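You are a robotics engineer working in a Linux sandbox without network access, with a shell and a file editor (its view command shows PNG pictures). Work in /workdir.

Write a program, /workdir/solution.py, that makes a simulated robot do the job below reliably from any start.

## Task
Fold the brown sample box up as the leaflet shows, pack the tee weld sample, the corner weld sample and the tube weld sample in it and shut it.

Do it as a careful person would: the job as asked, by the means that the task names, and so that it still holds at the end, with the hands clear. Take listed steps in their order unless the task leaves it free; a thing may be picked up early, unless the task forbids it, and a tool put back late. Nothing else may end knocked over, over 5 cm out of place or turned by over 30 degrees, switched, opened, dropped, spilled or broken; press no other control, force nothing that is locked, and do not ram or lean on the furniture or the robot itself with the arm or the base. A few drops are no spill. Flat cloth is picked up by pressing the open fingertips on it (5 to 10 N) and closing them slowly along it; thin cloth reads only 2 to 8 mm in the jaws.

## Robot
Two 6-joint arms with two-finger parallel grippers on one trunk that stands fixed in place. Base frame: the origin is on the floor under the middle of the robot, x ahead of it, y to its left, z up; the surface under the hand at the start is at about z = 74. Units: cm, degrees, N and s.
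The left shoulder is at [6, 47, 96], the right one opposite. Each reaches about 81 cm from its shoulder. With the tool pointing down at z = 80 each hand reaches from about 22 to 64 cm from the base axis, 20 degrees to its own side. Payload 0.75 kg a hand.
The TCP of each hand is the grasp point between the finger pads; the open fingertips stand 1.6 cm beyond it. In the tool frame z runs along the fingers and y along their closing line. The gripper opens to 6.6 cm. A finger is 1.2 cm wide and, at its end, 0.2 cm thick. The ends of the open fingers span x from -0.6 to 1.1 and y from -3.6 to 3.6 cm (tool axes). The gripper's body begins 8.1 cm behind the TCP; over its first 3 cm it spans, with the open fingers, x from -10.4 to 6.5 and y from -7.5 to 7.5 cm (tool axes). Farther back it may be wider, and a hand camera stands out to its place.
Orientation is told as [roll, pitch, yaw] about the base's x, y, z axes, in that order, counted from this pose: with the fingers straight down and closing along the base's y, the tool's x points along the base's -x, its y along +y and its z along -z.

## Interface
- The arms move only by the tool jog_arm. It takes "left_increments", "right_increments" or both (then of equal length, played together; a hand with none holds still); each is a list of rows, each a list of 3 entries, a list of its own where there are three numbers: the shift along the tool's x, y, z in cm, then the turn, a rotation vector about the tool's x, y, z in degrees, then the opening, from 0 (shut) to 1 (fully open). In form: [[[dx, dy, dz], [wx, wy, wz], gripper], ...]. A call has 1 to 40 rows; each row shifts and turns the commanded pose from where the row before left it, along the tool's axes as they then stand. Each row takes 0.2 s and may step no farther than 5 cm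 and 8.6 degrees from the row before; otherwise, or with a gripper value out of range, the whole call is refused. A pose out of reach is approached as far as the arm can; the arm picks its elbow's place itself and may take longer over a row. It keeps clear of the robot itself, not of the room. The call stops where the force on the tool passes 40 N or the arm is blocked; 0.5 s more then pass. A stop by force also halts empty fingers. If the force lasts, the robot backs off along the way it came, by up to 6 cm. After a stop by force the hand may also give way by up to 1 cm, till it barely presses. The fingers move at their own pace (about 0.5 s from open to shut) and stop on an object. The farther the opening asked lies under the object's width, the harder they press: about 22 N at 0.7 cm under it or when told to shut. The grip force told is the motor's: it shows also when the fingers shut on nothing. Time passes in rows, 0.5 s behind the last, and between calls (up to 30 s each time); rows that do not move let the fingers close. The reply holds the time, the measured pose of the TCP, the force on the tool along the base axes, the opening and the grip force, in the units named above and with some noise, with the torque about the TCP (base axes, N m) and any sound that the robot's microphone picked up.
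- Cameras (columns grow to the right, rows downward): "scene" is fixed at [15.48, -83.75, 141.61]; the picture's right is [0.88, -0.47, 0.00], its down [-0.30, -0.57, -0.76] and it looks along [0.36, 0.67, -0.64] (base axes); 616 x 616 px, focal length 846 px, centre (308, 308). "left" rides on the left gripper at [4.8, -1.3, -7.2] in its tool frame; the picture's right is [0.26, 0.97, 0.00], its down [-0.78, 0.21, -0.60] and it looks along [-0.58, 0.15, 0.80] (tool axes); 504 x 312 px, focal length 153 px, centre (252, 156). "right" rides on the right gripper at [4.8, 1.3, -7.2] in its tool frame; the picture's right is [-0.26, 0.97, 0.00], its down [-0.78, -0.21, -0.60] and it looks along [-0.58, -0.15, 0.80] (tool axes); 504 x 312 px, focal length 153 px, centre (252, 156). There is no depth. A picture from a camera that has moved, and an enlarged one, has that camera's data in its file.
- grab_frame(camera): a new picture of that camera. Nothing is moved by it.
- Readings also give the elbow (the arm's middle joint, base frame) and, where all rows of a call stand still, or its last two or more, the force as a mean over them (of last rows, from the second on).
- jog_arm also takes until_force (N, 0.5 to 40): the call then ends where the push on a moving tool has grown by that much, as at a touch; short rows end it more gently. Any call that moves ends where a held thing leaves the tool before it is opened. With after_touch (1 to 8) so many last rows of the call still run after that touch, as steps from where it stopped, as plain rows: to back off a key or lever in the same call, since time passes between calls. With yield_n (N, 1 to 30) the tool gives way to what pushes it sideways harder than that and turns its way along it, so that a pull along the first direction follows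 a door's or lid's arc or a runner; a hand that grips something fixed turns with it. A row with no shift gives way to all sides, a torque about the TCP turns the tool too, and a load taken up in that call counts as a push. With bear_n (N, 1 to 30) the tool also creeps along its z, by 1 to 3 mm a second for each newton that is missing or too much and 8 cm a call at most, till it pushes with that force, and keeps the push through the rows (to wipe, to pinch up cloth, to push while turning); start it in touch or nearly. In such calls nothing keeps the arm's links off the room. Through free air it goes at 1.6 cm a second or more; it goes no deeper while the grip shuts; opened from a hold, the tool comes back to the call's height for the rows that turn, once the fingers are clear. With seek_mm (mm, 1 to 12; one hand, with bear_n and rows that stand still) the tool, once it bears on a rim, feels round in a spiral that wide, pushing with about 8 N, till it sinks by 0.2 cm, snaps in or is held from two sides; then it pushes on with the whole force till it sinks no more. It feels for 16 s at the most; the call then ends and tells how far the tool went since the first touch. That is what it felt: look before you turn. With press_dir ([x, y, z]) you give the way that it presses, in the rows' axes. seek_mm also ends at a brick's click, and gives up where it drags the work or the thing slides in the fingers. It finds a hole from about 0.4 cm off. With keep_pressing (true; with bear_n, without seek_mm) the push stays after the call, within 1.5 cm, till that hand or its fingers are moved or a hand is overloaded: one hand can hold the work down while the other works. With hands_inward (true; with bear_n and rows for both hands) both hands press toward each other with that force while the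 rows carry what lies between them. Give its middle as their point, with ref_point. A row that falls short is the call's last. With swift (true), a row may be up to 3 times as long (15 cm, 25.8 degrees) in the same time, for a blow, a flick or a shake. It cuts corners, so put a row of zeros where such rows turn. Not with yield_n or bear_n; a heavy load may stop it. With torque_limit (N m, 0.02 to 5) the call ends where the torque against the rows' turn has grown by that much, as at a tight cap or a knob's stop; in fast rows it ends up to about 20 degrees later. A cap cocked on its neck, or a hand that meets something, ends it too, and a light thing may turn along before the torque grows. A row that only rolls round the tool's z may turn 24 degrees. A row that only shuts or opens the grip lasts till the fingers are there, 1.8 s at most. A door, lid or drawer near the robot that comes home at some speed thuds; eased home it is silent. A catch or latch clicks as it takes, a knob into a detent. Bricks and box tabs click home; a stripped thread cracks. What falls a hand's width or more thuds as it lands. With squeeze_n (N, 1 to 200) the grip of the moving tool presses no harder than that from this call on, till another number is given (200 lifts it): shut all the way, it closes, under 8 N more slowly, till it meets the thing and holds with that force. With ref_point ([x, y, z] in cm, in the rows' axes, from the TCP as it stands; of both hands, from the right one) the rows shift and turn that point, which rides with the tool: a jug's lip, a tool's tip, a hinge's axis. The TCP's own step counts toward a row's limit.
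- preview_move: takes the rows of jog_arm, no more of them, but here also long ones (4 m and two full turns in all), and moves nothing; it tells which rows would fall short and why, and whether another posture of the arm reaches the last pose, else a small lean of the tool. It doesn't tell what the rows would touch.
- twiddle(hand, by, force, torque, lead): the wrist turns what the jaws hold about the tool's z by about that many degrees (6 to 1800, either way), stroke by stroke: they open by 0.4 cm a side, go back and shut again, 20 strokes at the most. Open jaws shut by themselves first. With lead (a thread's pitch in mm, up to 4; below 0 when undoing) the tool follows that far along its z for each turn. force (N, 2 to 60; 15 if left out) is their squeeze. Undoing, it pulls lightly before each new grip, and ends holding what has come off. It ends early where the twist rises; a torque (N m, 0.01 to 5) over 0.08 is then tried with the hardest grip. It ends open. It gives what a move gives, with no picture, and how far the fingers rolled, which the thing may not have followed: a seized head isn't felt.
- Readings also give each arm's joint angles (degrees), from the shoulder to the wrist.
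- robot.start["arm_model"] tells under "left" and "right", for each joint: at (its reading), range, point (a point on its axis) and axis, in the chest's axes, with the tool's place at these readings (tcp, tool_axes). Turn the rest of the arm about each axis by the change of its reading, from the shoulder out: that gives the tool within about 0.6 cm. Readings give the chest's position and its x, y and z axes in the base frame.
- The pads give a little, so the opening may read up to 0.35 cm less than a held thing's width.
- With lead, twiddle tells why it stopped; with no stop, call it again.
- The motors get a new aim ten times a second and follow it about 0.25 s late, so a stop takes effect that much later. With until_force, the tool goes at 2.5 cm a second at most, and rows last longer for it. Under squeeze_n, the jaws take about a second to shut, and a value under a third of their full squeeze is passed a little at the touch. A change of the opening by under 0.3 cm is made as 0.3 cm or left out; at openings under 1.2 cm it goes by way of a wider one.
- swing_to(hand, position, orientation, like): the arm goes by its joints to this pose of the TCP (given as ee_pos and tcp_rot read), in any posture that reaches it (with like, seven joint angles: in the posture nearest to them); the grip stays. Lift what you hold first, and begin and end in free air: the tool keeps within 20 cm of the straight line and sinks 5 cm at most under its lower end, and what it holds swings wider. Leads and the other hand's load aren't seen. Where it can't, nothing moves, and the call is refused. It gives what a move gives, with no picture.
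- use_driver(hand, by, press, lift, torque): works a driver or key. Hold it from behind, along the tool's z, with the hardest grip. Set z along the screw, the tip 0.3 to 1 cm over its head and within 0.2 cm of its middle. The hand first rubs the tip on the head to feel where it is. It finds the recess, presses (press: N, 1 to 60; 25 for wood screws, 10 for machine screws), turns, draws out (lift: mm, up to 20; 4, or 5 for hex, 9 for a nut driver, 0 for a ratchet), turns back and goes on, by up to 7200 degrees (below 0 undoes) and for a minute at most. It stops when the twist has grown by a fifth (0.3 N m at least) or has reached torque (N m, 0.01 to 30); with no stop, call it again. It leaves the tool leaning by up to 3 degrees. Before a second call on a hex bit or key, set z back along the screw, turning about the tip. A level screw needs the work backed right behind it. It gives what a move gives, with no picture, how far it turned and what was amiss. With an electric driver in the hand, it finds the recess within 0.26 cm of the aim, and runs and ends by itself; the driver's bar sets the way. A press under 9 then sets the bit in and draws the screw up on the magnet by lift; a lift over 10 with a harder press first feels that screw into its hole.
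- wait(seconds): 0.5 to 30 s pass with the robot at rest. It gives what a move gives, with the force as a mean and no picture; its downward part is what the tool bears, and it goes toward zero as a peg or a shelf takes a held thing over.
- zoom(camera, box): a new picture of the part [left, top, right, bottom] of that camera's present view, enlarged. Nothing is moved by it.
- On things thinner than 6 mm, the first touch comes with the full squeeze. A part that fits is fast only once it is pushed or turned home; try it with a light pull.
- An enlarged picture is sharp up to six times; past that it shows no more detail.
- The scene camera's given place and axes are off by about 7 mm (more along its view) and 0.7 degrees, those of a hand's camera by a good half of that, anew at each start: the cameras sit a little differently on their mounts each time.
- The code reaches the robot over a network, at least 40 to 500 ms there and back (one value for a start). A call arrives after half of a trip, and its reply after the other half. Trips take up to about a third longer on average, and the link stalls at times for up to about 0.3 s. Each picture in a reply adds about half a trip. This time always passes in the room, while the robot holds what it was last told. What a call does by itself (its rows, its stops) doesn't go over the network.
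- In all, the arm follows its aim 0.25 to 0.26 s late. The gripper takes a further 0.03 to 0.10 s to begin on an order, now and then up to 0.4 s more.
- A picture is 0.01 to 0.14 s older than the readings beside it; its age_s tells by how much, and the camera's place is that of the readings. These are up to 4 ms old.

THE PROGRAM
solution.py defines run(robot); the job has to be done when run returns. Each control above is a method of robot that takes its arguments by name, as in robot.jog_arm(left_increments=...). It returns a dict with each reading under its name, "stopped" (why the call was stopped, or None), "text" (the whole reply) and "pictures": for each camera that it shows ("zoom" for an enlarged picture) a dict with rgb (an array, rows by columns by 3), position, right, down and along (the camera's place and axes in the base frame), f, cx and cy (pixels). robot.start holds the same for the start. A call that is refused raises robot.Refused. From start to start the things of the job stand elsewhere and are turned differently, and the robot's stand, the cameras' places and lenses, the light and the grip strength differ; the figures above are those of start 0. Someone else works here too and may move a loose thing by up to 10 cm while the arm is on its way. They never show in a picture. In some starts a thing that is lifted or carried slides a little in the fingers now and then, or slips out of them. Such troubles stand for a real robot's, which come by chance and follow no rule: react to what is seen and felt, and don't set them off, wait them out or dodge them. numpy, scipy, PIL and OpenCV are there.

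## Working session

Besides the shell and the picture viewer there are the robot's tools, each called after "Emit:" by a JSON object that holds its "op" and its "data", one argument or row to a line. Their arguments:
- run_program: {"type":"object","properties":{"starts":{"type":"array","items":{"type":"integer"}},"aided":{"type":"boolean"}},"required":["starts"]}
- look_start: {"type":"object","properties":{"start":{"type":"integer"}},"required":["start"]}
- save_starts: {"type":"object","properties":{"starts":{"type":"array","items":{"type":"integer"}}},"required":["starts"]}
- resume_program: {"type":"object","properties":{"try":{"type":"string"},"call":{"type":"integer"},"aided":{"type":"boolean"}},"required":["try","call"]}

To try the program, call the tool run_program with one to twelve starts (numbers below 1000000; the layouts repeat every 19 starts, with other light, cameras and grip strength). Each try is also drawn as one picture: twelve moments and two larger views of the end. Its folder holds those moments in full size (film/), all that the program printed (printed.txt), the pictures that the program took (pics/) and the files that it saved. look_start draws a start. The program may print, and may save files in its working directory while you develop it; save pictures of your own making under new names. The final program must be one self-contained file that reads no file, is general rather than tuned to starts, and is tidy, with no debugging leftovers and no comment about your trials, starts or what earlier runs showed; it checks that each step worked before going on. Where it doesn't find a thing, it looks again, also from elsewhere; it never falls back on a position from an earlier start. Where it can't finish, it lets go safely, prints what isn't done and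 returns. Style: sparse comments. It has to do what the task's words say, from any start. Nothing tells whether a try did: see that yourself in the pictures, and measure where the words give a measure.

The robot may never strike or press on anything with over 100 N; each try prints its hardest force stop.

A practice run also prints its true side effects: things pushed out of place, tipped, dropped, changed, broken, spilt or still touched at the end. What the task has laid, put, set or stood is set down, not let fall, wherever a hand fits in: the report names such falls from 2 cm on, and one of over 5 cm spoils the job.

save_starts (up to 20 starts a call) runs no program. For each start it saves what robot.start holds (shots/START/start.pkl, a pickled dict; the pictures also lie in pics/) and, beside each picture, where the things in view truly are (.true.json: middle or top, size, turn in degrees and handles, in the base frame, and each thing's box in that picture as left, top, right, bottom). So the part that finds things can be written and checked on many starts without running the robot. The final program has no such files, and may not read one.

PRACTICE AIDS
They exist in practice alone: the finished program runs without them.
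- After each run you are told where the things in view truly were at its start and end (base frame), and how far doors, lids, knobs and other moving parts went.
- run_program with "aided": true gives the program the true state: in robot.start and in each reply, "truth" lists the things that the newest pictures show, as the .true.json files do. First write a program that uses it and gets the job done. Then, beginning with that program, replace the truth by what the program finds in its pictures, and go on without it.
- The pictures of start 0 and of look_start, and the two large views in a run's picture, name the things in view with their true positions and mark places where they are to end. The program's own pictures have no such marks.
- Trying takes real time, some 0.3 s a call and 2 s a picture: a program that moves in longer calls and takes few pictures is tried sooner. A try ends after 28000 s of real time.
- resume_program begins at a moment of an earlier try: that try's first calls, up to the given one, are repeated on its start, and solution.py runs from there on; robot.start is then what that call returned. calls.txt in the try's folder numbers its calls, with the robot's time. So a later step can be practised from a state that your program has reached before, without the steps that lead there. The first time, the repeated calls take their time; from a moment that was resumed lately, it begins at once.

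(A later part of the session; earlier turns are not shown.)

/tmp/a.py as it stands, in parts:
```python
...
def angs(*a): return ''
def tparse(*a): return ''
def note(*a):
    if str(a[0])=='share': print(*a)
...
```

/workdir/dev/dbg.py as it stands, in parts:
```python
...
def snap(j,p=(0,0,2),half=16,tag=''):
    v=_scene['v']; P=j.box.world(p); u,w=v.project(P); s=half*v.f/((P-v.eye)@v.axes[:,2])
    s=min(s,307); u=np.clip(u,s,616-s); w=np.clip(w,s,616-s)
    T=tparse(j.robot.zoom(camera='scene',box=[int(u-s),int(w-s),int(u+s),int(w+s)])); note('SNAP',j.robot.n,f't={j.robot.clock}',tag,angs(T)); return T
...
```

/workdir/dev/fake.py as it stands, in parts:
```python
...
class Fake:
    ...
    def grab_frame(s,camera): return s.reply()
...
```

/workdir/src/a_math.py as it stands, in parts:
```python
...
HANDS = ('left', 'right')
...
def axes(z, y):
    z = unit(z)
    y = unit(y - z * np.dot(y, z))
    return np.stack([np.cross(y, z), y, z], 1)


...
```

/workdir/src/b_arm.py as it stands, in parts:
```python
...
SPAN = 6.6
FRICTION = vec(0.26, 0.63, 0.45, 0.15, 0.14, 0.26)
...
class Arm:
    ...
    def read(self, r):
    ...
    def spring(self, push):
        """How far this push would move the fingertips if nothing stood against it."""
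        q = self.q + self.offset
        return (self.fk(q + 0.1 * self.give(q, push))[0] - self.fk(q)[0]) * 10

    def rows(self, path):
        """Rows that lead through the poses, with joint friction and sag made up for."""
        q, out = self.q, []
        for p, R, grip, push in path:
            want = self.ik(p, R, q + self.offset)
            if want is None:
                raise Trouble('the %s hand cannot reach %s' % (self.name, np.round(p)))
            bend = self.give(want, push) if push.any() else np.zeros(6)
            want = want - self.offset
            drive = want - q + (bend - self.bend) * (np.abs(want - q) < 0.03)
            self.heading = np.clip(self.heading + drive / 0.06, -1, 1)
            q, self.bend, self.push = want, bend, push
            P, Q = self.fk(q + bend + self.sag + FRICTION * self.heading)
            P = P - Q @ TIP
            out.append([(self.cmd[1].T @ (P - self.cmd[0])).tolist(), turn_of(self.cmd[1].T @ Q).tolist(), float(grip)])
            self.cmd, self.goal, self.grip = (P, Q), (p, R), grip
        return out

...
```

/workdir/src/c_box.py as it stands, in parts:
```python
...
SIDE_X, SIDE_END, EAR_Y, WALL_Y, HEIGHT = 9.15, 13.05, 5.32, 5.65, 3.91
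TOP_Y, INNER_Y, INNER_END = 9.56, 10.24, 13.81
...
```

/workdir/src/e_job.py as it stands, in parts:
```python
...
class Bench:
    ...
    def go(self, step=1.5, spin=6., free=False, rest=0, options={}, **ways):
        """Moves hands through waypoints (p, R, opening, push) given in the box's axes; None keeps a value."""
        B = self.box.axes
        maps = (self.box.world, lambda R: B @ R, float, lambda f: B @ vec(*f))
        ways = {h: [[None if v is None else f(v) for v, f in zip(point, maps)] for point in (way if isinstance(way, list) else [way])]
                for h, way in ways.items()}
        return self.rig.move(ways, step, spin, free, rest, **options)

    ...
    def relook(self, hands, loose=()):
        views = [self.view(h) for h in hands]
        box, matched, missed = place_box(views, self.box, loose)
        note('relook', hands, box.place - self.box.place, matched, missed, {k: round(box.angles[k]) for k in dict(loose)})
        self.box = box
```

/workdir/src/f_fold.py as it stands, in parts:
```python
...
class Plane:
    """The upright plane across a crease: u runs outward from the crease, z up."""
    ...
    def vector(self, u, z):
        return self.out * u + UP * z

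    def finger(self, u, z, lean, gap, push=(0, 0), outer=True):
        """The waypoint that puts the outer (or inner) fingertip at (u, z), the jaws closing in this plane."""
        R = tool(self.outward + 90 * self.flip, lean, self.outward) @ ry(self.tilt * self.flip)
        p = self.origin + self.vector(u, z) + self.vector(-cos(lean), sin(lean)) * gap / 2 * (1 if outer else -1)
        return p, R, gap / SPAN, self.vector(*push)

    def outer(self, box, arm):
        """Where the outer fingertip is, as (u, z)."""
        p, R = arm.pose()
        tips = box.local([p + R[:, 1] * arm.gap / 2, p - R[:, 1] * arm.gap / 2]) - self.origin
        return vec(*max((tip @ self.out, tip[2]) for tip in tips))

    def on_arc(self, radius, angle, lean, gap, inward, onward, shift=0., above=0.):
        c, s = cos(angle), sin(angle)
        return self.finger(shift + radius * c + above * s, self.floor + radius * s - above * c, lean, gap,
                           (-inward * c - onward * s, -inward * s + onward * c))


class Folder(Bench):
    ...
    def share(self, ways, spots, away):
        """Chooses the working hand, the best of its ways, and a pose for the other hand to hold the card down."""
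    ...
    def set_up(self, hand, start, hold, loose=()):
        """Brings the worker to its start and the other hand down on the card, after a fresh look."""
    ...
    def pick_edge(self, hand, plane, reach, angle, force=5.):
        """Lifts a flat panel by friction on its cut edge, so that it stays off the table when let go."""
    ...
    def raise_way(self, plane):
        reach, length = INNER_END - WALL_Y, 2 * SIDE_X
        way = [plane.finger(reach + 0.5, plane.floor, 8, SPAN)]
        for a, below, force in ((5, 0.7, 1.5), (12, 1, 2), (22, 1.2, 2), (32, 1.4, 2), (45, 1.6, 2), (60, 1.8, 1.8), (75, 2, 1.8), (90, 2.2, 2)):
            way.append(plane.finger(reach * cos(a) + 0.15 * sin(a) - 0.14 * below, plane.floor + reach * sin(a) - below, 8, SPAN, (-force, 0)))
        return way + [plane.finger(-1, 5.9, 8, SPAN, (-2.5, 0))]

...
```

```bash
cd /workdir && cat src/e_job.py dev/dbg.py dev/f3.py dev/mk.sh dev/last.sh
```

```text
# ---------------------------------------------------------------- moving about and looking

OTHER = {'left': 'right', 'right': 'left'}


def tool(facing, lean=0., towards=0.):
    """Fingers down with the hand's camera on the side `facing`, the hand then leant over `towards`; both are bearings."""
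    return turn(vec(-sin(towards), cos(towards), 0) * lean) @ rz(facing + 180) @ DOWN


def apart(a, b):
    """The least gap between two sets of balls, over any leading axes."""
    far = (a[..., :3]**2).sum(-1)[..., None] + (b[..., :3]**2).sum(-1)[..., None, :] - 2 * a[..., :3] @ b[..., :3].swapaxes(-1, -2)
    return (np.sqrt(np.maximum(far, 0)) - a[..., 3:] - b[..., None, :, 3]).min((-1, -2))


def in_step(free):
    """The quickest way through a table of which steps of two routes may be held at once, or None."""
    ways = {(0, 0): [(0, 0)]}
    for i, j in np.argwhere(free):
        before = [ways[k] for k in ((i - 1, j - 1), (i - 1, j), (i, j - 1)) if k in ways]
        if before:
            ways[i, j] = min(before, key=len) + [(i, j)]
    return ways.get((free.shape[0] - 1, free.shape[1] - 1))


class Bench:
    def __init__(self, robot):
        self.robot, self.rig = robot, Rig(robot)
        self.box = None
        self.leaflet = np.zeros((0, 4))

    def room(self, balls):
        """Clearance of an arm's balls from the table, the robot's stand and the leaflet."""
        body = balls[..., 6:, :]
        stand = np.hypot(np.maximum(body[..., 0] - 17.5, 0), np.maximum(body[..., 2] - 83.5, 0))
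        gap = (np.minimum(stand, body[..., 2] - TABLE) - body[..., 3]).min(-1)
        return np.minimum(gap, apart(balls, self.leaflet)) if len(self.leaflet) else gap

    def card_balls(self):
        if self.box is None:
            return np.array([(40, 0, TABLE, 0.)])
        points = np.concatenate([PANELS[name].rim[::4] @ R.T + t for name, (R, t) in self.box.frames().items()])
        return np.c_[points, np.full(len(points), 0.3)]

    def route(self, arm, p, R, rise, back):
        """Joint angles along a way that goes up and out to the arm's own side, across by the joints, and back down."""
        def leg(p, R, near):
            top = vec(*p[:2], max(p[2], TABLE + rise))
            return [arm.ik(point, R, near) for point in [p] + [top] * int(top[2] > p[2]) + [top + vec(0, arm.side * back, 0)] * (back > 0)]

        end = arm.solve(p, R)
        if end is None:
            raise Trouble('the %s hand cannot reach %s' % (arm.name, np.round(p)))
        knots = leg(*arm.goal, arm.q + arm.offset) + leg(p, R, end)[::-1]
        if any(q is None for q in knots):
            return None
        route = knots[:1]
        for a, b in zip(knots, knots[1:]):
            poses = [arm.fk(a + (b - a) * t) for t in np.linspace(0, 1, 5)]
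            n = max(max(np.linalg.norm(P - p_) / 4, np.linalg.norm(turn_of(R_.T @ Q)) / 14) for (p_, R_), (P, Q) in zip(poses, poses[1:]))
            route += [a + (b - a) * t for t in np.linspace(0, 1, int(np.ceil(4 * n)) + 1)[1:]]
        return route

    def routes(self, hand, goal, card):
        """A hand's routes that keep clear of the room and the card, with the arm's balls along them."""
        arm, found = self.rig[hand], []
        if goal is None:
            return [([None], arm.balls(arm.q + arm.offset, arm.grip)[None])]
        for back in (0, 7, 15):
            clear = []
            for rise in (0, 7, 10, 14, 19, 25):
                route = self.route(arm, *goal[:2], rise, back)
                if route is not None and len(clear) < 2:
                    balls = np.array([arm.balls(q, max(arm.grip, goal[2])) for q in route])
                    gaps = np.c_[self.room(balls) - 1, apart(balls, card) - 1, balls[:, 0, 2] - TABLE - 5]
                    if (gaps > np.minimum(np.minimum(gaps[0], gaps[-1]), 0.5) - 0.4).all():
                        clear.append((route, balls))
            found += clear
        return found

    def travel(self, **goals):
        """Takes hands through free air to (p, R, opening), given in the base frame."""
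        card, best = self.card_balls(), None
        pairs = product(*[self.routes(h, goals.get(h), card) for h in HANDS])
        for (left, a), (right, b) in sorted(pairs, key=lambda pair: max(len(route) for route, _ in pair)):
            if best is None or max(len(left), len(right)) < len(best):
                gaps = apart(a[:, None], b)
                steps = in_step(gaps > min(2.5, gaps[0, 0] - 0.3, gaps[-1, -1] - 0.3))
                if steps and (best is None or len(steps) < len(best)):
                    best = [{'left': left[i], 'right': right[j]} for i, j in steps]
        if best is None:
            raise Trouble('there is no free way for the hands')
        self.rig.play({h: [(*self.rig[h].fk(step[h]), goals[h][2], np.zeros(3)) for step in best[1:] or best] for h in goals}, free=True, swift=True)

    def view(self, hand):
        arm = self.rig[hand]
        view = View(self.robot.grab_frame(camera=hand)['pictures'][hand], arm)
        view.eye, view.axes = view.pose(arm.mount, arm.offset)
        return view

    def sight(self, view, box, **options):
        x, cover, matched, missed = place_camera(view, box, **options)
        return cover if matched > 50 and missed < 0.1 * matched else None

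    def find_blank(self, views):
        scores = []
        for box in blank_guesses(views):
            score = 0
            for view in views:
                pose = (view.eye, view.axes)
                _, _, matched, missed = place_camera(view, box)
                view.eye, view.axes = pose
                score += matched - 2 * missed
            scores.append((score, box))
        score, box = max(scores, key=lambda s: s[0])
        return box if score > 100 else None

    def outlooks(self, hand, count):
        """Postures from which a hand's camera sees much of the blank, unlike each other and in a short round."""
        arm, rng, found = self.rig[hand], np.random.default_rng(0), []
        rim = self.box.world(np.concatenate([PANELS[name].corners for name in PANELS if name != 'base']))
        for _ in range(1500):
            R = tool(rng.uniform(-110, 110) + 90 * arm.side, rng.uniform(0, 35), rng.uniform(0, 360))
            p = self.box.world((0, 4, rng.uniform(8, 18))) + rz(90 * arm.side + rng.uniform(-70, 70))[:, 0] * rng.uniform(0, 26)
            q = arm.solve(p, R)
            if arm.ease(q) > 10 and self.room(arm.balls(q, 1)) > 3:
                d = (rim - p - R @ arm.camera[0]) @ R @ arm.camera[1]
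                u, v = (d[:, :2] / np.maximum(d[:, 2:], 0.1)).T
                seen = (np.abs(u) < 1.55) & (v > -0.97) & ((v < -0.3) | (np.abs(u) < 0.3) & (v < 0.5))
                found.append(((seen / np.maximum(np.linalg.norm(d, axis=1), 22)).sum(), q, p, R))
        found = sorted(found, key=lambda f: -f[0])[:max(len(found) // 4, count)]
        if not found:
            raise Trouble('the %s hand cannot look at the blank' % hand)
        chosen = found[:1]
        while len(chosen) < count:
            chosen.append(max(found, key=lambda f: min(np.linalg.norm((f[1] - c[1]) * [2, 2, 2, 1, 1, 0.5]) for c in chosen)))
        chosen.sort(key=lambda f: f[1][5])
        if abs(chosen[0][1][5] - arm.q[5]) > abs(chosen[-1][1][5] - arm.q[5]):
            chosen.reverse()
        return [(p, R, 1) for _, _, p, R in chosen]

    def aside(self, hand):
        return vec(30, 33 * self.rig[hand].side, TABLE + 20), tool(90 * self.rig[hand].side), 1

    def survey(self):
        """Looks at the flat blank from several sides, which also tells how the arms and cameras truly sit."""
        sightings = []
        for h in HANDS:
            for i, goal in enumerate(self.outlooks(h, 5)):
                self.travel(**{h: goal}, **({} if i else {OTHER[h]: self.aside(OTHER[h])}))
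                view = self.view(h)
                cover = self.sight(view, self.box)
                note(h, 'sighted' if cover is not None else 'lost')
                if cover is not None:
                    sightings.append((view, cover, 0))
        self.box, = calibrate(self.rig.arms, sightings, [self.box])
        for arm in self.rig.arms.values():
            arm.goal = arm.pose()

    def go(self, step=1.5, spin=6., free=False, rest=0, options={}, **ways):
        """Moves hands through waypoints (p, R, opening, push) given in the box's axes; None keeps a value."""
        B = self.box.axes
        maps = (self.box.world, lambda R: B @ R, float, lambda f: B @ vec(*f))
        ways = {h: [[None if v is None else f(v) for v, f in zip(point, maps)] for point in (way if isinstance(way, list) else [way])]
                for h, way in ways.items()}
        return self.rig.move(ways, step, spin, free, rest, **options)

    def hover(self, **goals):
        self.travel(**{h: (self.box.world(p), self.box.axes @ R, grip) for h, (p, R, grip) in goals.items()})

    def tip(self, hand):
        return self.box.local(self.rig[hand].pose()[0])

    def relook(self, hands, loose=()):
        views = [self.view(h) for h in hands]
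        box, matched, missed = place_box(views, self.box, loose)
        note('relook', hands, box.place - self.box.place, matched, missed, {k: round(box.angles[k]) for k in dict(loose)})
        self.box = box


import pickle, base64, zlib
np.set_printoptions(precision=2,suppress=True,linewidth=200)
_log=open('log.txt','w')
def note(*a):
    _log.write(' '.join(str(round(float(x),2)) if isinstance(x,(float,np.floating)) else str(x) for x in a)+'\n'); _log.flush()
def tparse(r):
    t=r.get('truth',[]); t=t['things'] if isinstance(t,dict) else t
    return {x['name'].replace('brown sample box ','').replace('brown sample box','box'):x for x in t}
SHORT={'left side':'ls','right side':'rs','left front ear':'lfe','right front ear':'rfe','left back ear':'lbe','right back ear':'rbe','front wall':'fw','wall top':'wt','inner wall':'iw','back wall':'bw','lid':'lid','left lid wing':'lw','right lid wing':'rw','lid flap':'fl'}
def angs(T): return ' '.join(f"{s}={T[k]['now']:.0f}" for k,s in SHORT.items() if k in T and abs(T[k]['now'])>.5)+(f" box={T['box']['centre']} yaw {T['box']['yaw']} tilt {T['box']['tilt']}" if 'box' in T else '')
class Spy:
    def __init__(s,robot,n=0): s._r=robot; s.n=n; s.start=robot.start; s.Refused=robot.Refused; s.clock=0
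    def __getattr__(s,k):
        f=getattr(s._r,k)
        def g(**kw):
            r=f(**kw); s.n+=1; s.clock=r.get('clock',s.clock)
            for l in r['text'].split('\n'):
                if any(w in l.lower() for w in ('click','thud','sound','heard','crack')): note('  SOUND',l[:150])
            if k=='jog_arm':
                for l in r['text'].split('\n'):
                    if any(w in l for w in ('short','clear','reach','block','itself')): note('  TEXT',l[:300])
            return r
        return g
_scene={}
def snap(j,p=(0,0,2),half=16,tag=''):
    v=_scene['v']; P=j.box.world(p); u,w=v.project(P); s=half*v.f/((P-v.eye)@v.axes[:,2])
    s=min(s,307); u=np.clip(u,s,616-s); w=np.clip(w,s,616-s)
    T=tparse(j.robot.zoom(camera='scene',box=[int(u-s),int(w-s),int(u+s),int(w+s)])); note('SNAP',j.robot.n,f't={j.robot.clock}',tag,angs(T)); return T
def where(j,*hs):
    note('  ',*[f"{h[0]} {j.tip(h)} want {j.box.local(j.rig[h].goal[0])} F {j.box.axes.T@j.rig[h].force} g {j.rig[h].gap}" for h in hs or HANDS])
def _plain(o):
    if isinstance(o,dict): return {k:_plain(v) for k,v in o.items()}
    if isinstance(o,list): return [_plain(v) for v in o]
    if type(o).__name__ in ('Box','Arm','Sample'): return ('@',type(o).__name__,_plain(o.__dict__))
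    return o
def _rich(o):
    if isinstance(o,dict): return {k:_rich(v) for k,v in o.items()}
    if isinstance(o,list): return [_rich(v) for v in o]
    if isinstance(o,tuple) and len(o)==3 and isinstance(o[0],str) and o[0]=='@':
        x=globals()[o[1]].__new__(globals()[o[1]]); x.__dict__.update(_rich(o[2])); return x
    return o
def save(j,name):
    d={k:v for k,v in j.__dict__.items() if k not in('robot','rig','sightings')}
    pickle.dump(dict(job=_plain(d),arms=_plain(j.rig.arms),n=j.robot.n,scene=_scene['pic']),open(f'ck_{name}.pkl','wb')); note('CHECKPOINT',name,'call',j.robot.n,'t',j.robot.clock)
def begin(robot,cls):
    if STATE is None:
        j=cls(Spy(robot)); _scene['pic']={**robot.start['pictures']['scene'],'rgb':np.zeros((4,4,3),np.uint8)}
    else:
        d=pickle.loads(zlib.decompress(base64.b64decode(STATE))); j=cls.__new__(cls); j.__dict__.update(_rich(d['job'])); j.robot=Spy(robot,d['n'])
        j.rig=Rig.__new__(Rig); j.rig.robot=j.robot; j.rig.arms=_rich(d['arms']); j.rig.take(robot.start); _scene['pic']=d['scene']
    _scene['v']=View(_scene['pic'])
    return j
def guard(f):
    def run(robot):
        j=begin(robot,Folder)
        try: f(j)
        except Trouble as e:
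            note('TROUBLE',e); snap(j); where(j)
    return run
@guard
def run(j):
    planes = [Plane((0, -WALL_Y), -90, flip, tilt) for flip in (1, -1) for tilt in (0, 10, -10, 20, -20)]
    hand, i, hold = j.share([(j.raise_way(p), abs(p.tilt) / 25) for p in planes], [(-2, 4), (2, 4)], 90)
    plane, reach = planes[i], INNER_END - WALL_Y
    j.set_up(hand, plane.finger(reach + 0.5, 5, 8, SPAN)[:3], hold)
    for force,tilt,x,ang in ((4,10,0,10),(3,10,0,10),(4,0,0,10),(2,0,0,10),(5,0,2,10),(4,20,0,10),(4,10,0,32)):
        plane=Plane((x,-WALL_Y),-90,plane.flip,tilt)
        j.pick_edge(hand,plane,reach,ang,force)
        j.go(**{hand:plane.finger(reach + 0.5, 5, 8, SPAN)}); j.relook(HANDS)
    snap(j)
#!/bin/sh
# mk.sh FILE [checkpoint.pkl]
cd /workdir; cat src/*.py dev/dbg.py "$1" > solution.py
python3 - "$2" >> solution.py <<'EOP'
import sys,base64,zlib,pickle
if sys.argv[1]:
    b=open(sys.argv[1],'rb').read(); print('STATE=%r'%base64.b64encode(zlib.compress(b)).decode()); print('resume at call',pickle.loads(b)['n'],file=sys.stderr)
else: print('STATE=None')
EOP
python3 -m py_compile solution.py
#!/bin/sh
# last.sh cols width [glob] : show log of newest run and montage its pictures
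cd /workdir; d=$(ls -dt runs/* | head -1); echo $d; cat $d/log.txt | cut -c1-220; tail -5 $d/printed.txt; python3 dev/mont.py $1 $2 $(ls $d/pics/*.png | grep -v /000_ | grep -E "${3:-.}" | tail -${4:-30})
```

```bash
cd /workdir && cat src/d_sight.py dev/f1.py dev/lib.py dev/fake.py dev/u6.py; cat runs/036_start8/log.txt; ls runs/036_start8 runs/035_start8; tail -20 runs/036_start8/printed.txt
```

```text
# ---------------------------------------------------------------- pictures

FINGER_EDGES = [[(0.96, 3.27, 1.61), (1.52, 4.31, -1.)], [(0.96, 3.27, 1.61), (-0.06, 3.27, 1.61)],
                [(-0.06, 3.27, 1.61), (-0.96, 3.51, -1.)]]


def sample(image, uv, order=1):
    return map_coordinates(image, [uv[..., 1] - 0.5, uv[..., 0] - 0.5], order=order)


class View:
    """A picture, sorted into card and table, with the pose that its camera is believed to have."""

    def __init__(self, picture, arm=None):
        self.f, self.centre, self.arm = picture['f'], vec(picture['cx'], picture['cy']), arm
        self.eye = vec(*picture['position'])
        self.axes = np.stack([picture['right'], picture['down'], picture['along']], 1)
        self.given = (self.eye, self.axes)
        if arm:
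            p, R = arm.told
            self.q, self.gap = arm.q, arm.gap
            self.given = ((self.eye - p) @ R - TIP, R.T @ self.axes)
        self.rgb = picture['rgb'].astype(np.float32)
        r, g, b = cv2.split(cv2.GaussianBlur(self.rgb, (0, 0), 0.7))
        total = r + g + b + 1
        self.card = (r - b > 0.1 * total) & (r > g) & (g > b) & (r > 45)
        self.table = (g - r > 0.06 * total) & (b - r > 0.05 * total) & (total > 90)
        self.brown = self.card & (r - b > 0.15 * total)
        self.paper = (r >= b - 0.02 * total) & (r - b < 0.12 * total) & (total > 270)
        self.kind = self.card.astype(np.float32) - self.table
        self.tone = self.rgb[..., 0] - 0.3 * self.rgb[..., 2]

    def pose(self, mount, offset=None):
        eye, axes_ = self.given[0] + mount[:3], turn(mount[3:]) @ self.given[1]
        if self.arm:
            p, R = self.arm.fk(self.q + offset)
            eye, axes_ = p + R @ eye, R @ axes_
        return eye, axes_

    def project(self, points, pose=None):
        eye, axes_ = pose or (self.eye, self.axes)
        d = (points - eye) @ axes_
        return self.centre + self.f * d[..., :2] / np.maximum(d[..., 2:], 0.01)

    def rays(self, uv):
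        return np.c_[(uv - self.centre) / self.f, np.ones(len(uv))] @ self.axes.T

    def shows(self, uv, margin=0):
        return ((uv > margin) & (uv < vec(*self.card.shape[::-1]) - margin)).all(-1)

    def outline(self, frames):
        """Rim points that should stand out against the table: panel index, flat point, pixel and outward normal."""
        index, flat, here, beside, out = [], [], [], [], []
        for i, (name, (R, t)) in enumerate(frames.items()):
            rim, normals = PANELS[name].rim, PANELS[name].rim_normals
            along = np.cross(UP, normals)
            away = np.cross(along, rim - (self.eye - t) @ R)
            away *= np.sign((away * normals).sum(1))[:, None]
            points = rim + np.outer(np.sign(away[:, 2]), UP * HALF_CARD)
            index += [i] * len(rim)
            flat.append(points)
            for store, p in ((here, points), (beside, points + 0.01 * along), (out, points + 1e-3 * away)):
                store.append(self.project(p @ R.T + t))
        index, flat, uv = np.array(index), np.concatenate(flat), np.concatenate(here)
        n = (np.concatenate(beside) - uv)[:, ::-1] * [1, -1]
        n *= (np.sign((n * (np.concatenate(out) - uv)).sum(1)) / (np.linalg.norm(n, axis=1) + 1e-9))[:, None]
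        keep = self.shows(uv, 4)
        for step in (0.5, 3.5):
            keep[keep] = np.isinf(card_depth(frames, self.eye, self.rays(uv[keep] + step * n[keep])))
        return index[keep], flat[keep], uv[keep], n[keep]

    def edges(self, uv, n, reach):
        """The nearest step from card to table along each normal: how far off, and whether there is one."""
        s = np.arange(-reach - 3, reach + 3.1, 0.5)
        line = uv[:, None] + n[:, None] * s[:, None]
        kind, tone = sample(self.kind, line, 0), sample(self.tone, line)
        drop = np.maximum(tone[:, 5:-7] - tone[:, 7:-5], 0) * (kind[:, 1:-11] > 0) * (kind[:, 11:-1] < 0)
        s = s[6:-6]
        nearest = s[np.where(drop > 4, np.abs(s), np.inf).argmin(1)]
        drop = drop * (np.abs(s - nearest[:, None]) < 3.1)
        weight = np.maximum(drop - 0.6 * drop.max(1, initial=0)[:, None], 0)
        return weight @ s / (weight.sum(1) + 1e-9), drop.max(1, initial=0) > 4


def align(views, model, spread, reaches):
    """Fits model(x) -> (box, camera poses) to the outlines. Gives x, its covariance, and outline points matched and missed."""
    x, spread = np.zeros(len(spread)), np.array(spread, float)
    for reach in reaches:
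        box, poses = model(x)
        frames, pairs = box.frames(), []
        for view, pose in zip(views, poses):
            view.eye, view.axes = pose
            index, flat, uv, n = view.outline(frames)
            off, found = view.edges(uv, n, reach)
            pairs.append((index[found], flat[found], (uv + n * off[:, None])[found], n[found]))
        scale = max(0.5, reach / 5)

        def misses(x):
            box, poses = model(x)
            R, t = map(np.array, zip(*box.frames().values()))
            return np.concatenate([((view.project(np.einsum('nij,nj->ni', R[index], flat) + t[index], pose) - uv) * n).sum(1)
                                   for view, pose, (index, flat, uv, n) in zip(views, poses, pairs)])

        for _ in range(3):
            miss = misses(x)
            weight = 1 / (scale**2 + miss**2) / 4
            J = np.array([misses(x + 1e-3 * e) - miss for e in np.eye(len(x))]).T * 1e3
            cover = np.linalg.inv(J.T * weight @ J + np.diag(spread**-2))
            x = x - cover @ (J.T * weight @ miss + x / spread**2)
    box, poses = model(x)
    frames, matched, missed = box.frames(), 0, 0
    for view, pose in zip(views, poses):
        view.eye, view.axes = pose
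        _, _, uv, n = view.outline(frames)
        off, found = view.edges(uv, n, 2)
        matched += (found & (np.abs(off) < 1.2)).sum()
        missed += ((sample(view.kind, uv - 3 * n, 0) < 0) | (sample(view.kind, uv + 3 * n, 0) > 0)).sum()
    return x, cover, matched, missed


def place_camera(view, box, shift=2., twist=4., reaches=(40, 25, 15, 8, 4, 2, 2)):
    eye, axes_ = view.eye, view.axes
    return align([view], lambda x: (box, [(eye + x[:3], turn(x[3:]) @ axes_)]), [shift] * 3 + [twist] * 3, reaches)


def place_box(views, box, loose=(), shift=1., reaches=(16, 8, 4, 2, 2)):
    """The box as the views show it; loose tells how many degrees each uncertain crease may be off."""
    loose, poses = dict(loose), [(view.eye, view.axes) for view in views]

    def model(x):
        return Box(box.place + x[:3], {**box.angles, **{k: box.angles[k] + d for k, d in zip(loose, x[3:])}}), poses

    x, cover, matched, missed = align(views, model, [shift, shift, 4 * shift, *loose.values()], reaches)
    return model(x)[0], matched, missed


GRID = np.stack(np.meshgrid(np.arange(0, 110, 0.5), np.arange(-75, 75, 0.5), [TABLE], indexing='ij'), -1)[:, :, 0]


def from_above(view, image, height=0.):
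    return sample(image.astype(np.float32), view.project(GRID + UP * height))


def blank_guesses(views):
    """The likeliest place of the flat blank, and the likeliest with the lid the other way."""
    seen = sum(from_above(view, view.kind) for view in views)
    seen = np.pad(np.clip(seen, -1, 1), 54)
    cells = np.stack(np.meshgrid(*[np.arange(-54, 55) / 2] * 2, [0.], indexing='ij'), -1)[:, :, 0]
    guesses = []
    for yaw in range(0, 360, 4):
        shape = sum(panel.holds(cells @ rz(yaw)) for panel in PANELS.values()).clip(0, 1).astype(np.float32)
        score = cv2.matchTemplate(seen, 2 * shape - cv2.dilate(shape, np.ones((11, 11))), cv2.TM_CCORR)
        guesses.append((score.max(), *GRID[np.unravel_index(score.argmax(), score.shape)][:2], wrap(yaw)))
    best = max(guesses)
    return [Box(g[1:]) for g in (best, max(g for g in guesses if abs(wrap(g[3] - best[3])) > 120))]


def find_leaflet(views):
    """Balls that cover the leaflet's board, known by its two large drawings and its foot on the table; or None."""
    across = np.arange(-20.5, 21, 0.5)
    drawn = (np.abs(across + 9.7) < 5) | (np.abs(across - 10.4) < 5)
    rows = [('table', 0, -1.2, across), ('paper', 0, 0.9, across), ('brown', 4, 2.3, across[drawn]), ('paper', 4, 2.3, across[~drawn])]
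    maps = [np.pad(np.max([from_above(v, getattr(v, kind), z) for v in views], 0), 44) for kind, z, _, _ in rows]
    best = (0.,)
    for yaw in range(-180, 1, 3):
        score = 1
        for seen, (_, _, back, line) in zip(maps, rows):
            cells = np.round(2 * np.c_[line, np.full(len(line), back)] @ rz(yaw)[:2, :2].T).astype(int) + 44
            kernel = np.zeros((89, 89), np.float32)
            kernel[tuple(cells.T)] = 1
            score = score * cv2.matchTemplate(seen, kernel / kernel.sum(), cv2.TM_CCORR)
        best = max(best, (score.max(), *GRID[np.unravel_index(score.argmax(), score.shape)], yaw))
    note('leaflet', np.round(best, 2))
    if best[0] < 0.15:
        return None
    face = np.array([(a, 0.5 * b + 2, 0.866 * b - 1) for a in np.linspace(-19, 19, 11) for b in np.linspace(1, 28, 8)])
    return np.c_[vec(*best[1:4]) + face @ rz(best[4]).T, np.full(len(face), 3.3)]


def finger_edges(views):
    """Points on the edges of the open fingers: where they are on the hand, their pixels and normals."""
    view = views[0]
    image = np.median([v.rgb[..., 1] for v in views], 0)
    ends = np.array([np.multiply(edge, [1, s, 1]) - TIP for s in (1, -1) for edge in FINGER_EDGES])
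    points = ends[:, :1] + np.linspace(0.2, 0.7, 8)[:, None] * (ends[:, 1:] - ends[:, :1])
    inside = np.repeat([[(0.35, 3.6 * s, 0.3) - TIP] for s in (1, -1)], 3, 0)
    best = None
    for rise in np.arange(-1.2, 1.3, 0.2):
        pose = (view.given[0] + view.given[1][:, 2] * rise, view.given[1])
        uv = view.project(points, pose)
        n = np.array([unit(line[-1] - line[0])[::-1] * [1, -1] for line in uv])[:, None]
        n = n * np.sign(((uv - view.project(inside, pose)) * n).sum(-1))[..., None]
        shifts = np.stack(np.meshgrid(*[np.arange(-26, 27.)] * 2), -1).reshape(-1, 1, 1, 2)
        score = (sample(image, uv + shifts + 1.5 * n) - sample(image, uv + shifts - 1.5 * n)).clip(-40, 40).mean((1, 2))
        if best is None or score.max() > best[0]:
            best = (score.max(), uv + shifts[score.argmax()], n)
    _, uv, n = best
    s = np.arange(-3, 3.1, 0.25)
    line = sample(image, uv[..., None, :] + n[..., None, :] * s[:, None])
    rise = line[..., 4:] - line[..., :-4]
    weight = np.maximum(rise - 0.6 * rise.max(-1, keepdims=True), 1e-9)
    return points, uv + n * (weight @ s[2:-2] / weight.sum(-1))[..., None], n


def calibrate(arms, sightings, boxes):
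    """Joint offsets, camera mounts and the blank's places from (view, covariance, index of the place) sightings."""
    fingers = {h: finger_edges([v for v, _, _ in sightings if v.arm is arms[h] and v.gap > 6.4]) for h in HANDS}
    first = {h: next(v for v, _, _ in sightings if v.arm is arms[h]) for h in HANDS}
    noise = np.diag([0.08] * 3 + [0.2] * 3)**2
    whiten = [np.linalg.cholesky(np.linalg.inv(cover + noise)).T for _, cover, _ in sightings]
    spread = np.tile([2.5] * 6 + [0.5] * 3 + [0.4] * 3, 2)

    def misses(x):
        own = dict(zip(HANDS, x[:24].reshape(2, 2, 6)))
        out = [x[:24] / spread]
        for (view, _, k), W in zip(sightings, whiten):
            box, (offset, mount) = Box(boxes[k].place + x[24 + 3 * k:27 + 3 * k]), own[view.arm.name]
            eye, axes_ = view.pose(mount, offset)
            out.append(W @ np.r_[boxes[k].world(box.local(eye)) - view.eye, turn_of(boxes[k].axes @ box.axes.T @ axes_ @ view.axes.T)])
        for h, (points, uv, n) in fingers.items():
            view, mount = first[h], own[h][1]
            out.append(((view.project(points, (view.given[0] + mount[:3], turn(mount[3:]) @ view.given[1])) - uv) * n).sum(-1).ravel() / 2)
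        return np.concatenate(out)

    fit = least_squares(misses, np.zeros(24 + 3 * len(boxes)), loss='soft_l1', f_scale=1.5)
    for h, (offset, mount) in zip(HANDS, fit.x[:24].reshape(2, 2, 6)):
        arms[h].offset, arms[h].mount = offset, mount
    note('calibrated', fit.cost, 'of', len(fit.fun), fit.x)
    return [Box(box.place + d) for box, d in zip(boxes, fit.x[24:].reshape(-1, 3))]


def run(robot):
    j=begin(robot,Folder); S=robot.start
    V=[View(S['pictures']['scene'])]+[View(S['pictures'][h],j.rig[h]) for h in HANDS]
    j.box=j.find_blank(V); note(j.box.place)
    for v in V: j.sight(v,j.box)
    j.leaflet=find_leaflet(V)
    j.survey(); note(j.box.place); snap(j); save(j,'survey')
    j.side(1); save(j,'side1'); j.side(-1); save(j,'sides')
    j.ear(-1,1); j.ear(-1,-1); j.ear(1,1); j.ear(1,-1); snap(j); save(j,'ears')
import sys,os,glob,pickle,json
def note(*a): print(*a)
for _f in sorted(glob.glob('/workdir/src/*.py')): exec(compile(open(_f).read(),_f,'exec'))
np.set_printoptions(precision=2,suppress=True,linewidth=200)
def start(n): return pickle.load(open(f'/workdir/shots/{n}/start.pkl','rb'))
def newest(): return max(glob.glob('/workdir/runs/*'),key=os.path.getmtime)
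import time
def truth_of(n):
    t=json.load(open(f'/workdir/shots/{n}/pics/000_scene.true.json'))['things']
    for k in ('left','right'): t+=json.load(open(f'/workdir/shots/{n}/pics/000_{k}.true.json'))['things']
    return {x['name'].replace('brown sample box ','').replace('brown sample box','box'):x for x in t}
def draw(v,box,k=1):
    im=cv2.resize(v.rgb.astype(np.uint8),None,fx=k,fy=k,interpolation=cv2.INTER_CUBIC)
    i,f,uv,n=v.outline(box.frames()); off,ok=v.edges(uv,n,2)
    for u,o,g in zip(uv,off,ok): cv2.circle(im,(int(u[0]*k),int(u[1]*k)),1,(0,255,0) if g and abs(o)<1.2 else (255,0,0),-1)
    return im
def sheet(ims,cols,w=None,path='/tmp/m.png'):
    if w: ims=[cv2.resize(i,(w,int(i.shape[0]*w/i.shape[1])),interpolation=cv2.INTER_AREA) for i in ims]
    H=max(i.shape[0] for i in ims);W=max(i.shape[1] for i in ims); out=np.zeros((H*((len(ims)+cols-1)//cols),W*cols,3),np.uint8)
    for k,i in enumerate(ims): out[k//cols*H:k//cols*H+i.shape[0],k%cols*W:k%cols*W+i.shape[1]]=i
    cv2.imwrite(path,out[...,::-1])
# kinematic stand-in for the robot: checks paths offline
class Fake:
    class Refused(Exception): pass
    def __init__(s,S):
        s.start=S; s.arms={h:Arm(h,S) for h in HANDS}; s.cmd={h:a.told for h,a in s.arms.items()}; s.q={h:a.q for h,a in s.arms.items()}; s.g={h:1. for h in HANDS}; s.clock=0; s.log=[]
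    def reply(s):
        r=dict(s.start,clock=round(s.clock,1),stopped=None,text='')
        for h,a in s.arms.items():
            p,R=s.cmd[h]; q=s.q[h]; k=-a.side
            r[h+'_ee_pos']=list(p); r[h+'_tcp_rot']=Rotation.from_matrix(R@DOWN.T).as_euler('xyz',degrees=True); r[h+'_joint angles']=[k*q[0],q[1],0,q[2],k*q[3],q[4],k*q[5]]; r[h+'_finger_gap']=6.6*s.g[h]
        return r
    def jog_arm(s,**kw):
        rows={h:kw[h+'_increments'] for h in HANDS if h+'_increments' in kw}; n=len(next(iter(rows.values()))); assert all(len(r)==n for r in rows.values()) and 0<n<=40
        for i in range(n):
            for h in rows:
                d,w,g=rows[h][i]; k=3 if kw.get('swift') else 1; assert np.linalg.norm(d)<=5*k and np.linalg.norm(w)<=8.6*k and 0<=g<=1,(d,w,g)
                p,R=s.cmd[h]; s.cmd[h]=(p+R@d,R@turn(w)); s.g[h]=g; a=s.arms[h]; q=a.ik(s.cmd[h][0]+s.cmd[h][1]@TIP,s.cmd[h][1],s.q[h]); assert q is not None; s.q[h]=q
            B={h:s.arms[h].balls(s.q[h],s.g[h]) for h in HANDS}
            s.log.append((s.clock+.2*i,apart(*B.values()),*[s.arms[h].ease(s.q[h]) for h in HANDS],*[(B[h][6:,2]-B[h][6:,3]).min()-74 for h in HANDS]))
        s.clock+=.2*n+.7; return s.reply()
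    def grab_frame(s,camera): return s.reply()
    def zoom(s,**k): return s.reply()
    def wait(s,seconds): s.clock+=seconds; return s.reply()
    def report(s,tag=''):
        if s.log: L=np.array(s.log); print(f'{tag:14s} t={s.clock:.0f} apart/easeL/easeR/lowL/lowR',L.min(0)[1:].round(1)); s.log=[]
exec(open('/workdir/dev/lib.py').read()); exec(open('/workdir/dev/fake.py').read())
LF=pickle.load(open('/workdir/dev/leaflets.pkl','rb'))
def snap(*a,**k): pass
def where(*a): pass
def mock(n,cls,place=None):
    F=Fake(start(n)); j=cls(F); T=truth_of(n)['box']; j.box=Box(place or [*T['centre'][:2],T['yaw']]); j.leaflet=LF[n]
    j.view=lambda h:None; j.relook=lambda *a,**k:None; j.rig.settle=lambda *a:None
    for a in j.rig.arms.values(): a.give=lambda q,f:np.zeros(6)
    j.press_home=lambda *a,**k:None
    return F,j
if __name__=='__main__':
    F,j=mock(int(sys.argv[1]),Folder,eval(sys.argv[2]) if len(sys.argv)>2 else None)
    for k,*a in (('side',1),('side',-1),('ear',-1,1),('ear',-1,-1),('ear',1,1),('ear',1,-1),('raise_front',),('roll_front',)):
        t=time.time(); getattr(j,k)(*a); F.report(f'{k}{a} {time.time()-t:.1f}')
share right 6 margin 2.42 hold [-2.    4.    0.62] [0.   0.64 0.77] [-0.71  0.54 -0.45]
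relook ('left', 'right') [-0.13 -0.04  0.24] 91 9 {}
down [8.52 0.  ]
stopped: stopped in row 3 (right hand): the force on the tool passed its limit at 40 N (the readings are from after the stop); the commanded pose is now the measured one
TROUBLE a hand was stopped
SNAP 146 t=219.9  ls=66 rs=74 lfe=76 rfe=65 lbe=70 rbe=73 box=[41.1, 0.0, 74.1] yaw -32.0 tilt 0
   l [-2.02  4.19  0.39] want [-2.02  4.19  0.39] F [-4.63  0.37  2.7 ] g 0.0 r [ -0.02 -10.91   0.46] want [ -0.02 -10.91   0.46] F [0.2  7.13 2.9 ] g 6.59
runs/035_start8:
calls.txt
ck_raised.pkl
ck_rolled.pkl
ck_slid.pkl
film
film.png
log.txt
pics
printed.txt
solution.py

runs/036_start8:
calls.txt
film
film.png
log.txt
pics
printed.txt
solution.py
```

View /workdir/start0/pics/000_scene.png

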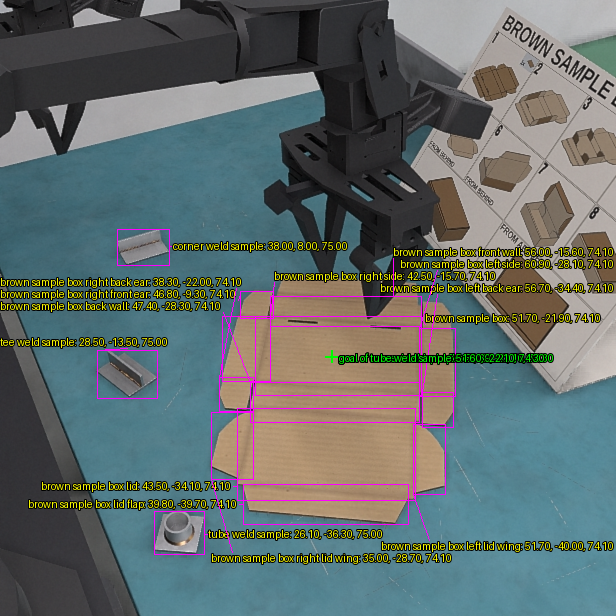

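```bash
cd /workdir && cut -c1-230 runs/035_start8/log.txt | sed -n 1,60p; grep -n -A16 'def pick_edge' runs/035_start8/solution.py
```

```text
SNAP 128 t=196.8 down ls=66 rs=74 lfe=77 rfe=66 lbe=71 rbe=74 box=[36.2, -4.1, 74.1] yaw -35.0 tilt 0
   l [-4.21  3.    0.39] want [-4.    3.    0.42] F [ 1.21 -0.49 10.2 ] g 0.0 r [ 5.03 -2.14  0.31] want [ 5.   -2.    0.42] F [-0.12  4.32  6.1 ] g 0.0
SNAP 130 t=201.1 slid ls=66 rs=74 lfe=76 rfe=65 lbe=71 rbe=73 box=[41.8, 0.1, 74.1] yaw -35.0 tilt 0
   l [-2.06 10.09  0.36] want [-2.2   8.55  0.42] F [-10.06   0.71   7.3 ] g 0.0 r [7.55 4.27 0.31] want [7.22 4.4  0.42] F [ -3.55 -15.75  10.  ] g 0.0
{'left': array([-1.01, -1.18,  0.  ]), 'right': array([-0.19,  0.3 ,  0.  ])}
{'left': array([-1.09, -1.09,  0.  ]), 'right': array([-0.23,  0.25,  0.  ])}
{'left': array([-1.15, -0.48,  0.  ]), 'right': array([-0.24,  0.23,  0.  ])}
relook ('left', 'right') [-0.2   0.32 -2.78] 136 10 {}
SNAP 137 t=206.8 up ls=66 rs=74 lfe=76 rfe=65 lbe=70 rbe=73 box=[41.1, -0.2, 74.2] yaw -32.0 tilt 0
[ 40.8   -0.68 -32.78]
CHECKPOINT slid call 137 t 206.8
share right 6 margin 2.42 hold [-2.    4.    0.62] [0.   0.64 0.77] [-0.71  0.54 -0.45]
relook ('left', 'right') [-0.12 -0.06  0.19] 93 13 {}
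edge [7.8  0.23]
lifted [5.86 4.59]
ls=66 rs=74 lfe=76 rfe=65 lbe=70 rbe=73 wt=1 iw=1 box=[41.1, 0.2, 74.1] yaw -32.0 tilt 0
SNAP 150 t=226.7 low ls=66 rs=74 lfe=76 rfe=65 lbe=70 rbe=73 wt=1 iw=1 box=[41.1, 0.2, 74.1] yaw -32.0 tilt 0
   l [-2.14  4.4   0.33] want [-2.    4.    0.62] F [ 1.79 -6.33 27.7 ] g 0.0 r [ -0.16 -11.23   0.64] want [  0.   -11.04   0.66] F [-0.32 -9.34  3.8 ] g 6.59
SNAP 152 t=230.1 lift ls=66 rs=74 lfe=76 rfe=65 lbe=70 rbe=73 wt=1 iw=1 box=[41.1, 0.2, 74.1] yaw -32.0 tilt 0
   l [-2.14  4.41  0.33] want [-2.    4.    0.62] F [ 2.78 -5.46 27.6 ] g 0.0 r [-0.11 -7.76  4.94] want [-0.   -8.03  4.83] F [  0.2  -12.57   2.2 ] g 6.59
SNAP 154 t=233.8 peak ls=66 rs=74 lfe=76 rfe=65 lbe=70 rbe=73 wt=1 iw=1 box=[41.1, 0.2, 74.1] yaw -32.0 tilt 0
   l [-2.16  4.43  0.33] want [-2.    4.    0.62] F [ 1.69 -5.8  27.  ] g 0.0 r [-0.23 -1.14  6.35] want [-0.   -1.38  6.36] F [  0.64 -17.52   1.1 ] g 6.59
relook ('left', 'right') [0.14 0.24 0.3 ] 69 26 {'front': 15, 'top': 7, 'inner': 8}
SNAP 158 t=236.6 rest ls=66 rs=74 lfe=76 rfe=65 lbe=70 rbe=73 wt=1 iw=1 box=[41.1, 0.2, 74.1] yaw -32.0 tilt 0
CHECKPOINT raised call 158 t 236.6
share right 9 margin 3 hold [2.   4.   0.62] [-0.32  0.56  0.77] [-0.88  0.12 -0.45]
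relook ('left', 'right') [0.17 0.19 0.02] 100 74 {}
SNAP 167 t=251.9 5 rs=74 lfe=76 rfe=65 lbe=70 rbe=73 wt=1 iw=1 box=[41.2, 0.5, 74.1] yaw -32.0 tilt 0
   l [1.86 4.41 0.37] want [2.   4.   0.62] F [ 4.6  -2.42 20.2 ] g 0.0 r [-0.01 -7.67  5.83] want [-0.   -7.55  5.81] F [-2.69 -9.98  3.2 ] g 4.29
SNAP 169 t=254.4 8 rs=74 lfe=76 rfe=65 lbe=70 rbe=73 wt=1 iw=1 box=[41.2, 0.5, 74.1] yaw -32.0 tilt 0
   l [1.85 4.42 0.37] want [2.   4.   0.62] F [ 5.1  -2.46 21.9 ] g 0.0 r [ 0.01 -4.94  4.01] want [ 0.   -4.67  4.48] F [-2.69 -9.03  4.  ] g 3.7
SNAP 171 t=256.7 10 ls=66 rs=74 lfe=76 rfe=65 lbe=70 rbe=73 wt=1 iw=1 box=[41.2, 0.5, 74.1] yaw -32.0 tilt 0
   l [1.84 4.43 0.37] want [2.   4.   0.62] F [ 4.2  -2.91 21.  ] g 0.0 r [-0.01 -4.85  2.57] want [ 0.   -4.34  3.27] F [ -3.36 -12.65   3.9 ] g 3.08
SNAP 173 t=258.5 12 ls=66 rs=74 lfe=76 rfe=65 lbe=70 rbe=73 wt=1 iw=1 box=[41.2, 0.5, 74.1] yaw -32.0 tilt 0
   l [1.84 4.43 0.37] want [2.   4.   0.62] F [ 4.2  -3.85 22.2 ] g 0.0 r [ 0.07 -5.04  1.74] want [ 0.   -4.76  2.21] F [ -2.27 -14.56   2.2 ] g 2.08
SNAP 175 t=259.8 14 ls=66 rs=74 lfe=76 rfe=65 lbe=70 rbe=73 wt=1 iw=1 box=[41.2, 0.5, 74.1] yaw -32.0 tilt 0
   l [1.83 4.44 0.37] want [2.   4.   0.62] F [ 3.84 -1.95 21.7 ] g 0.0 r [-0.16 -5.25  1.59] want [ 0.   -5.21  1.76] F [ -2.92 -16.16   2.3 ] g 0.86
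SNAP 177 t=261.4 pinch ls=66 rs=74 lfe=76 rfe=65 lbe=70 rbe=73 wt=1 iw=1 box=[41.2, 0.5, 74.1] yaw -32.0 tilt 0
   l [1.83 4.43 0.37] want [2.   4.   0.62] F [ 5.39 -3.1  21.4 ] g 0.0 r [-0.13 -5.16  1.75] want [ 0.   -5.21  1.76] F [ 0.42  3.46 -2.3 ] g 0.0
relook ('left', 'right') [-0.29 -0.31  0.87] 24 89 {'front': 91}
SNAP 181 t=263.2 rest rs=74 lfe=76 rfe=65 lbe=70 rbe=73 wt=1 iw=1 box=[41.2, 0.5, 74.1] yaw -32.0 tilt 0
CHECKPOINT rolled call 181 t 263.2
888:    def pick_edge(self, hand, plane, reach, angle, force=5.5):
889-        """Lifts a flat panel by friction on its cut edge, so that it stays off the table when let go."""
890-        self.go(**{hand: plane.finger(reach + 0.5, 1.3, 8, SPAN)}, free=True)
891-        self.go(**{hand: [plane.finger(reach + 0.5, 0, 8, SPAN), plane.finger(reach + 0.5, 0, 8, SPAN, (0, -4))]}, step=0.5)
892-        self.go(**{hand: [plane.finger(reach - 0.1, 0, 8, SPAN, (-force / 2, -4)), plane.finger(reach - 0.1, 0, 8, SPAN, (-force, -3))]}, step=0.4, rest=1)
893-        note('edge', plane.outer(self.box, self.rig[hand]))
894-        self.go(**{hand: [plane.on_arc(reach - 0.1 - a / 200, a, 8, SPAN, force, 1.5) for a in np.linspace(0, angle, 5)[1:]]}, step=0.6)
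895-        miss = reach * sin(angle) - plane.outer(self.box, self.rig[hand])[1]
896-        note('lifted', plane.outer(self.box, self.rig[hand]))
897-        if miss > 0.4:
898-            self.go(**{hand: (self.box.local(self.rig[hand].goal[0]) + UP * miss,)}, step=0.4)
899-            note('lifted', plane.outer(self.box, self.rig[hand]))
900-        note(angs(tparse(self.robot.grab_frame(camera=hand))))
901-        self.go(**{hand: [plane.on_arc(reach, 0.7 * angle, 8, SPAN, 1, 0), plane.finger(reach + 0.6, 1.3, 8, SPAN)]}, step=0.8)
902-
903-    def press_home(self, hand, within=0.12):
904-        """Leads the hand on till the fingertip has got to its goal."""
```

```bash
cd /workdir && python3 - <<'E'
import re
s=open('src/b_arm.py').read()
s=s.replace("drive = want - q + (bend - self.bend) * (np.abs(want - q) < 0.03)","drive = want - q + (bend - self.bend) * (np.abs(want - q) < 0.03) * ((FRICTION < 0.3) | (np.linalg.norm(push) > 8))")
open('src/b_arm.py','w').write(s)
s=open('src/f_fold.py').read()
a=s.index("    def pick_edge"); b=s.index("    def press_home")
s=s[:a]+'''    def pick_edge(self, hand, plane, reach, angle, force=5., depth=0.45):
        """Lifts a flat panel by friction on its cut edge, so that it stays off the table when let go."""
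        arm, gap, stroke = self.rig[hand], 0.4, 0.6
        self.go(**{hand: plane.finger(reach + gap, 1.3, 8, SPAN)}, free=True)
        self.go(**{hand: plane.finger(reach + gap, plane.floor - depth, 8, SPAN)}, step=0.5)
        note('down', plane.outer(self.box, arm), arm.heading, self.box.axes.T @ arm.force)
        self.go(**{hand: (None, None, 1 - 2 * stroke / SPAN, plane.vector(-force, 0))}, rest=2)
        note('edge', plane.outer(self.box, arm), arm.heading, self.box.axes.T @ arm.force)
        way = [plane.on_arc(reach + gap - stroke - a / 200, a, 8, SPAN - 2 * stroke, force, 4 / reach) for a in np.linspace(0, angle, 5)]
        self.go(**{hand: way}, step=0.6)
        note('lifted', plane.outer(self.box, arm), 'soft', arm.spring(-self.box.axes @ plane.out) @ self.box.axes)
        note(angs(tparse(self.robot.grab_frame(camera=hand))))
        self.go(**{hand: [plane.on_arc(reach, 0.7 * angle, 8, SPAN, 1, 0), plane.finger(reach + 0.6, 1.3, 8, SPAN)]}, step=0.8)

'''+s[b:]
open('src/f_fold.py','w').write(s)
E
cat > dev/f3.py <<'E'
@guard
def run(j):
    planes = [Plane((0, -WALL_Y), -90, flip, tilt) for flip in (1, -1) for tilt in (0, 10, -10, 20, -20)]
    hand, i, hold = j.share([(j.raise_way(p), abs(p.tilt) / 25) for p in planes], [(-2, 4), (2, 4)], 90)
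    plane, reach = planes[i], INNER_END - WALL_Y
    j.set_up(hand, plane.finger(reach + 0.5, 5, 8, SPAN)[:3], hold)
    for force,tilt,x,ang,depth in ((4,10,0,10,.45),(3,10,0,10,.45),(4,0,0,10,.45),(2,0,0,10,.3),(5,0,2,10,.6),(4,20,0,10,.45),(4,10,0,32,.45)):
        note('--',force,tilt,x,depth)
        plane=Plane((x,-WALL_Y),-90,plane.flip,tilt)
        j.pick_edge(hand,plane,reach,ang,force,depth)
        j.go(**{hand:plane.finger(reach + 0.5, 5, 8, SPAN)}); j.relook(HANDS)
    snap(j)
E
dev/mk.sh dev/f3.py runs/035_start8/ck_slid.pkl
```

```text
resume at call 137
```

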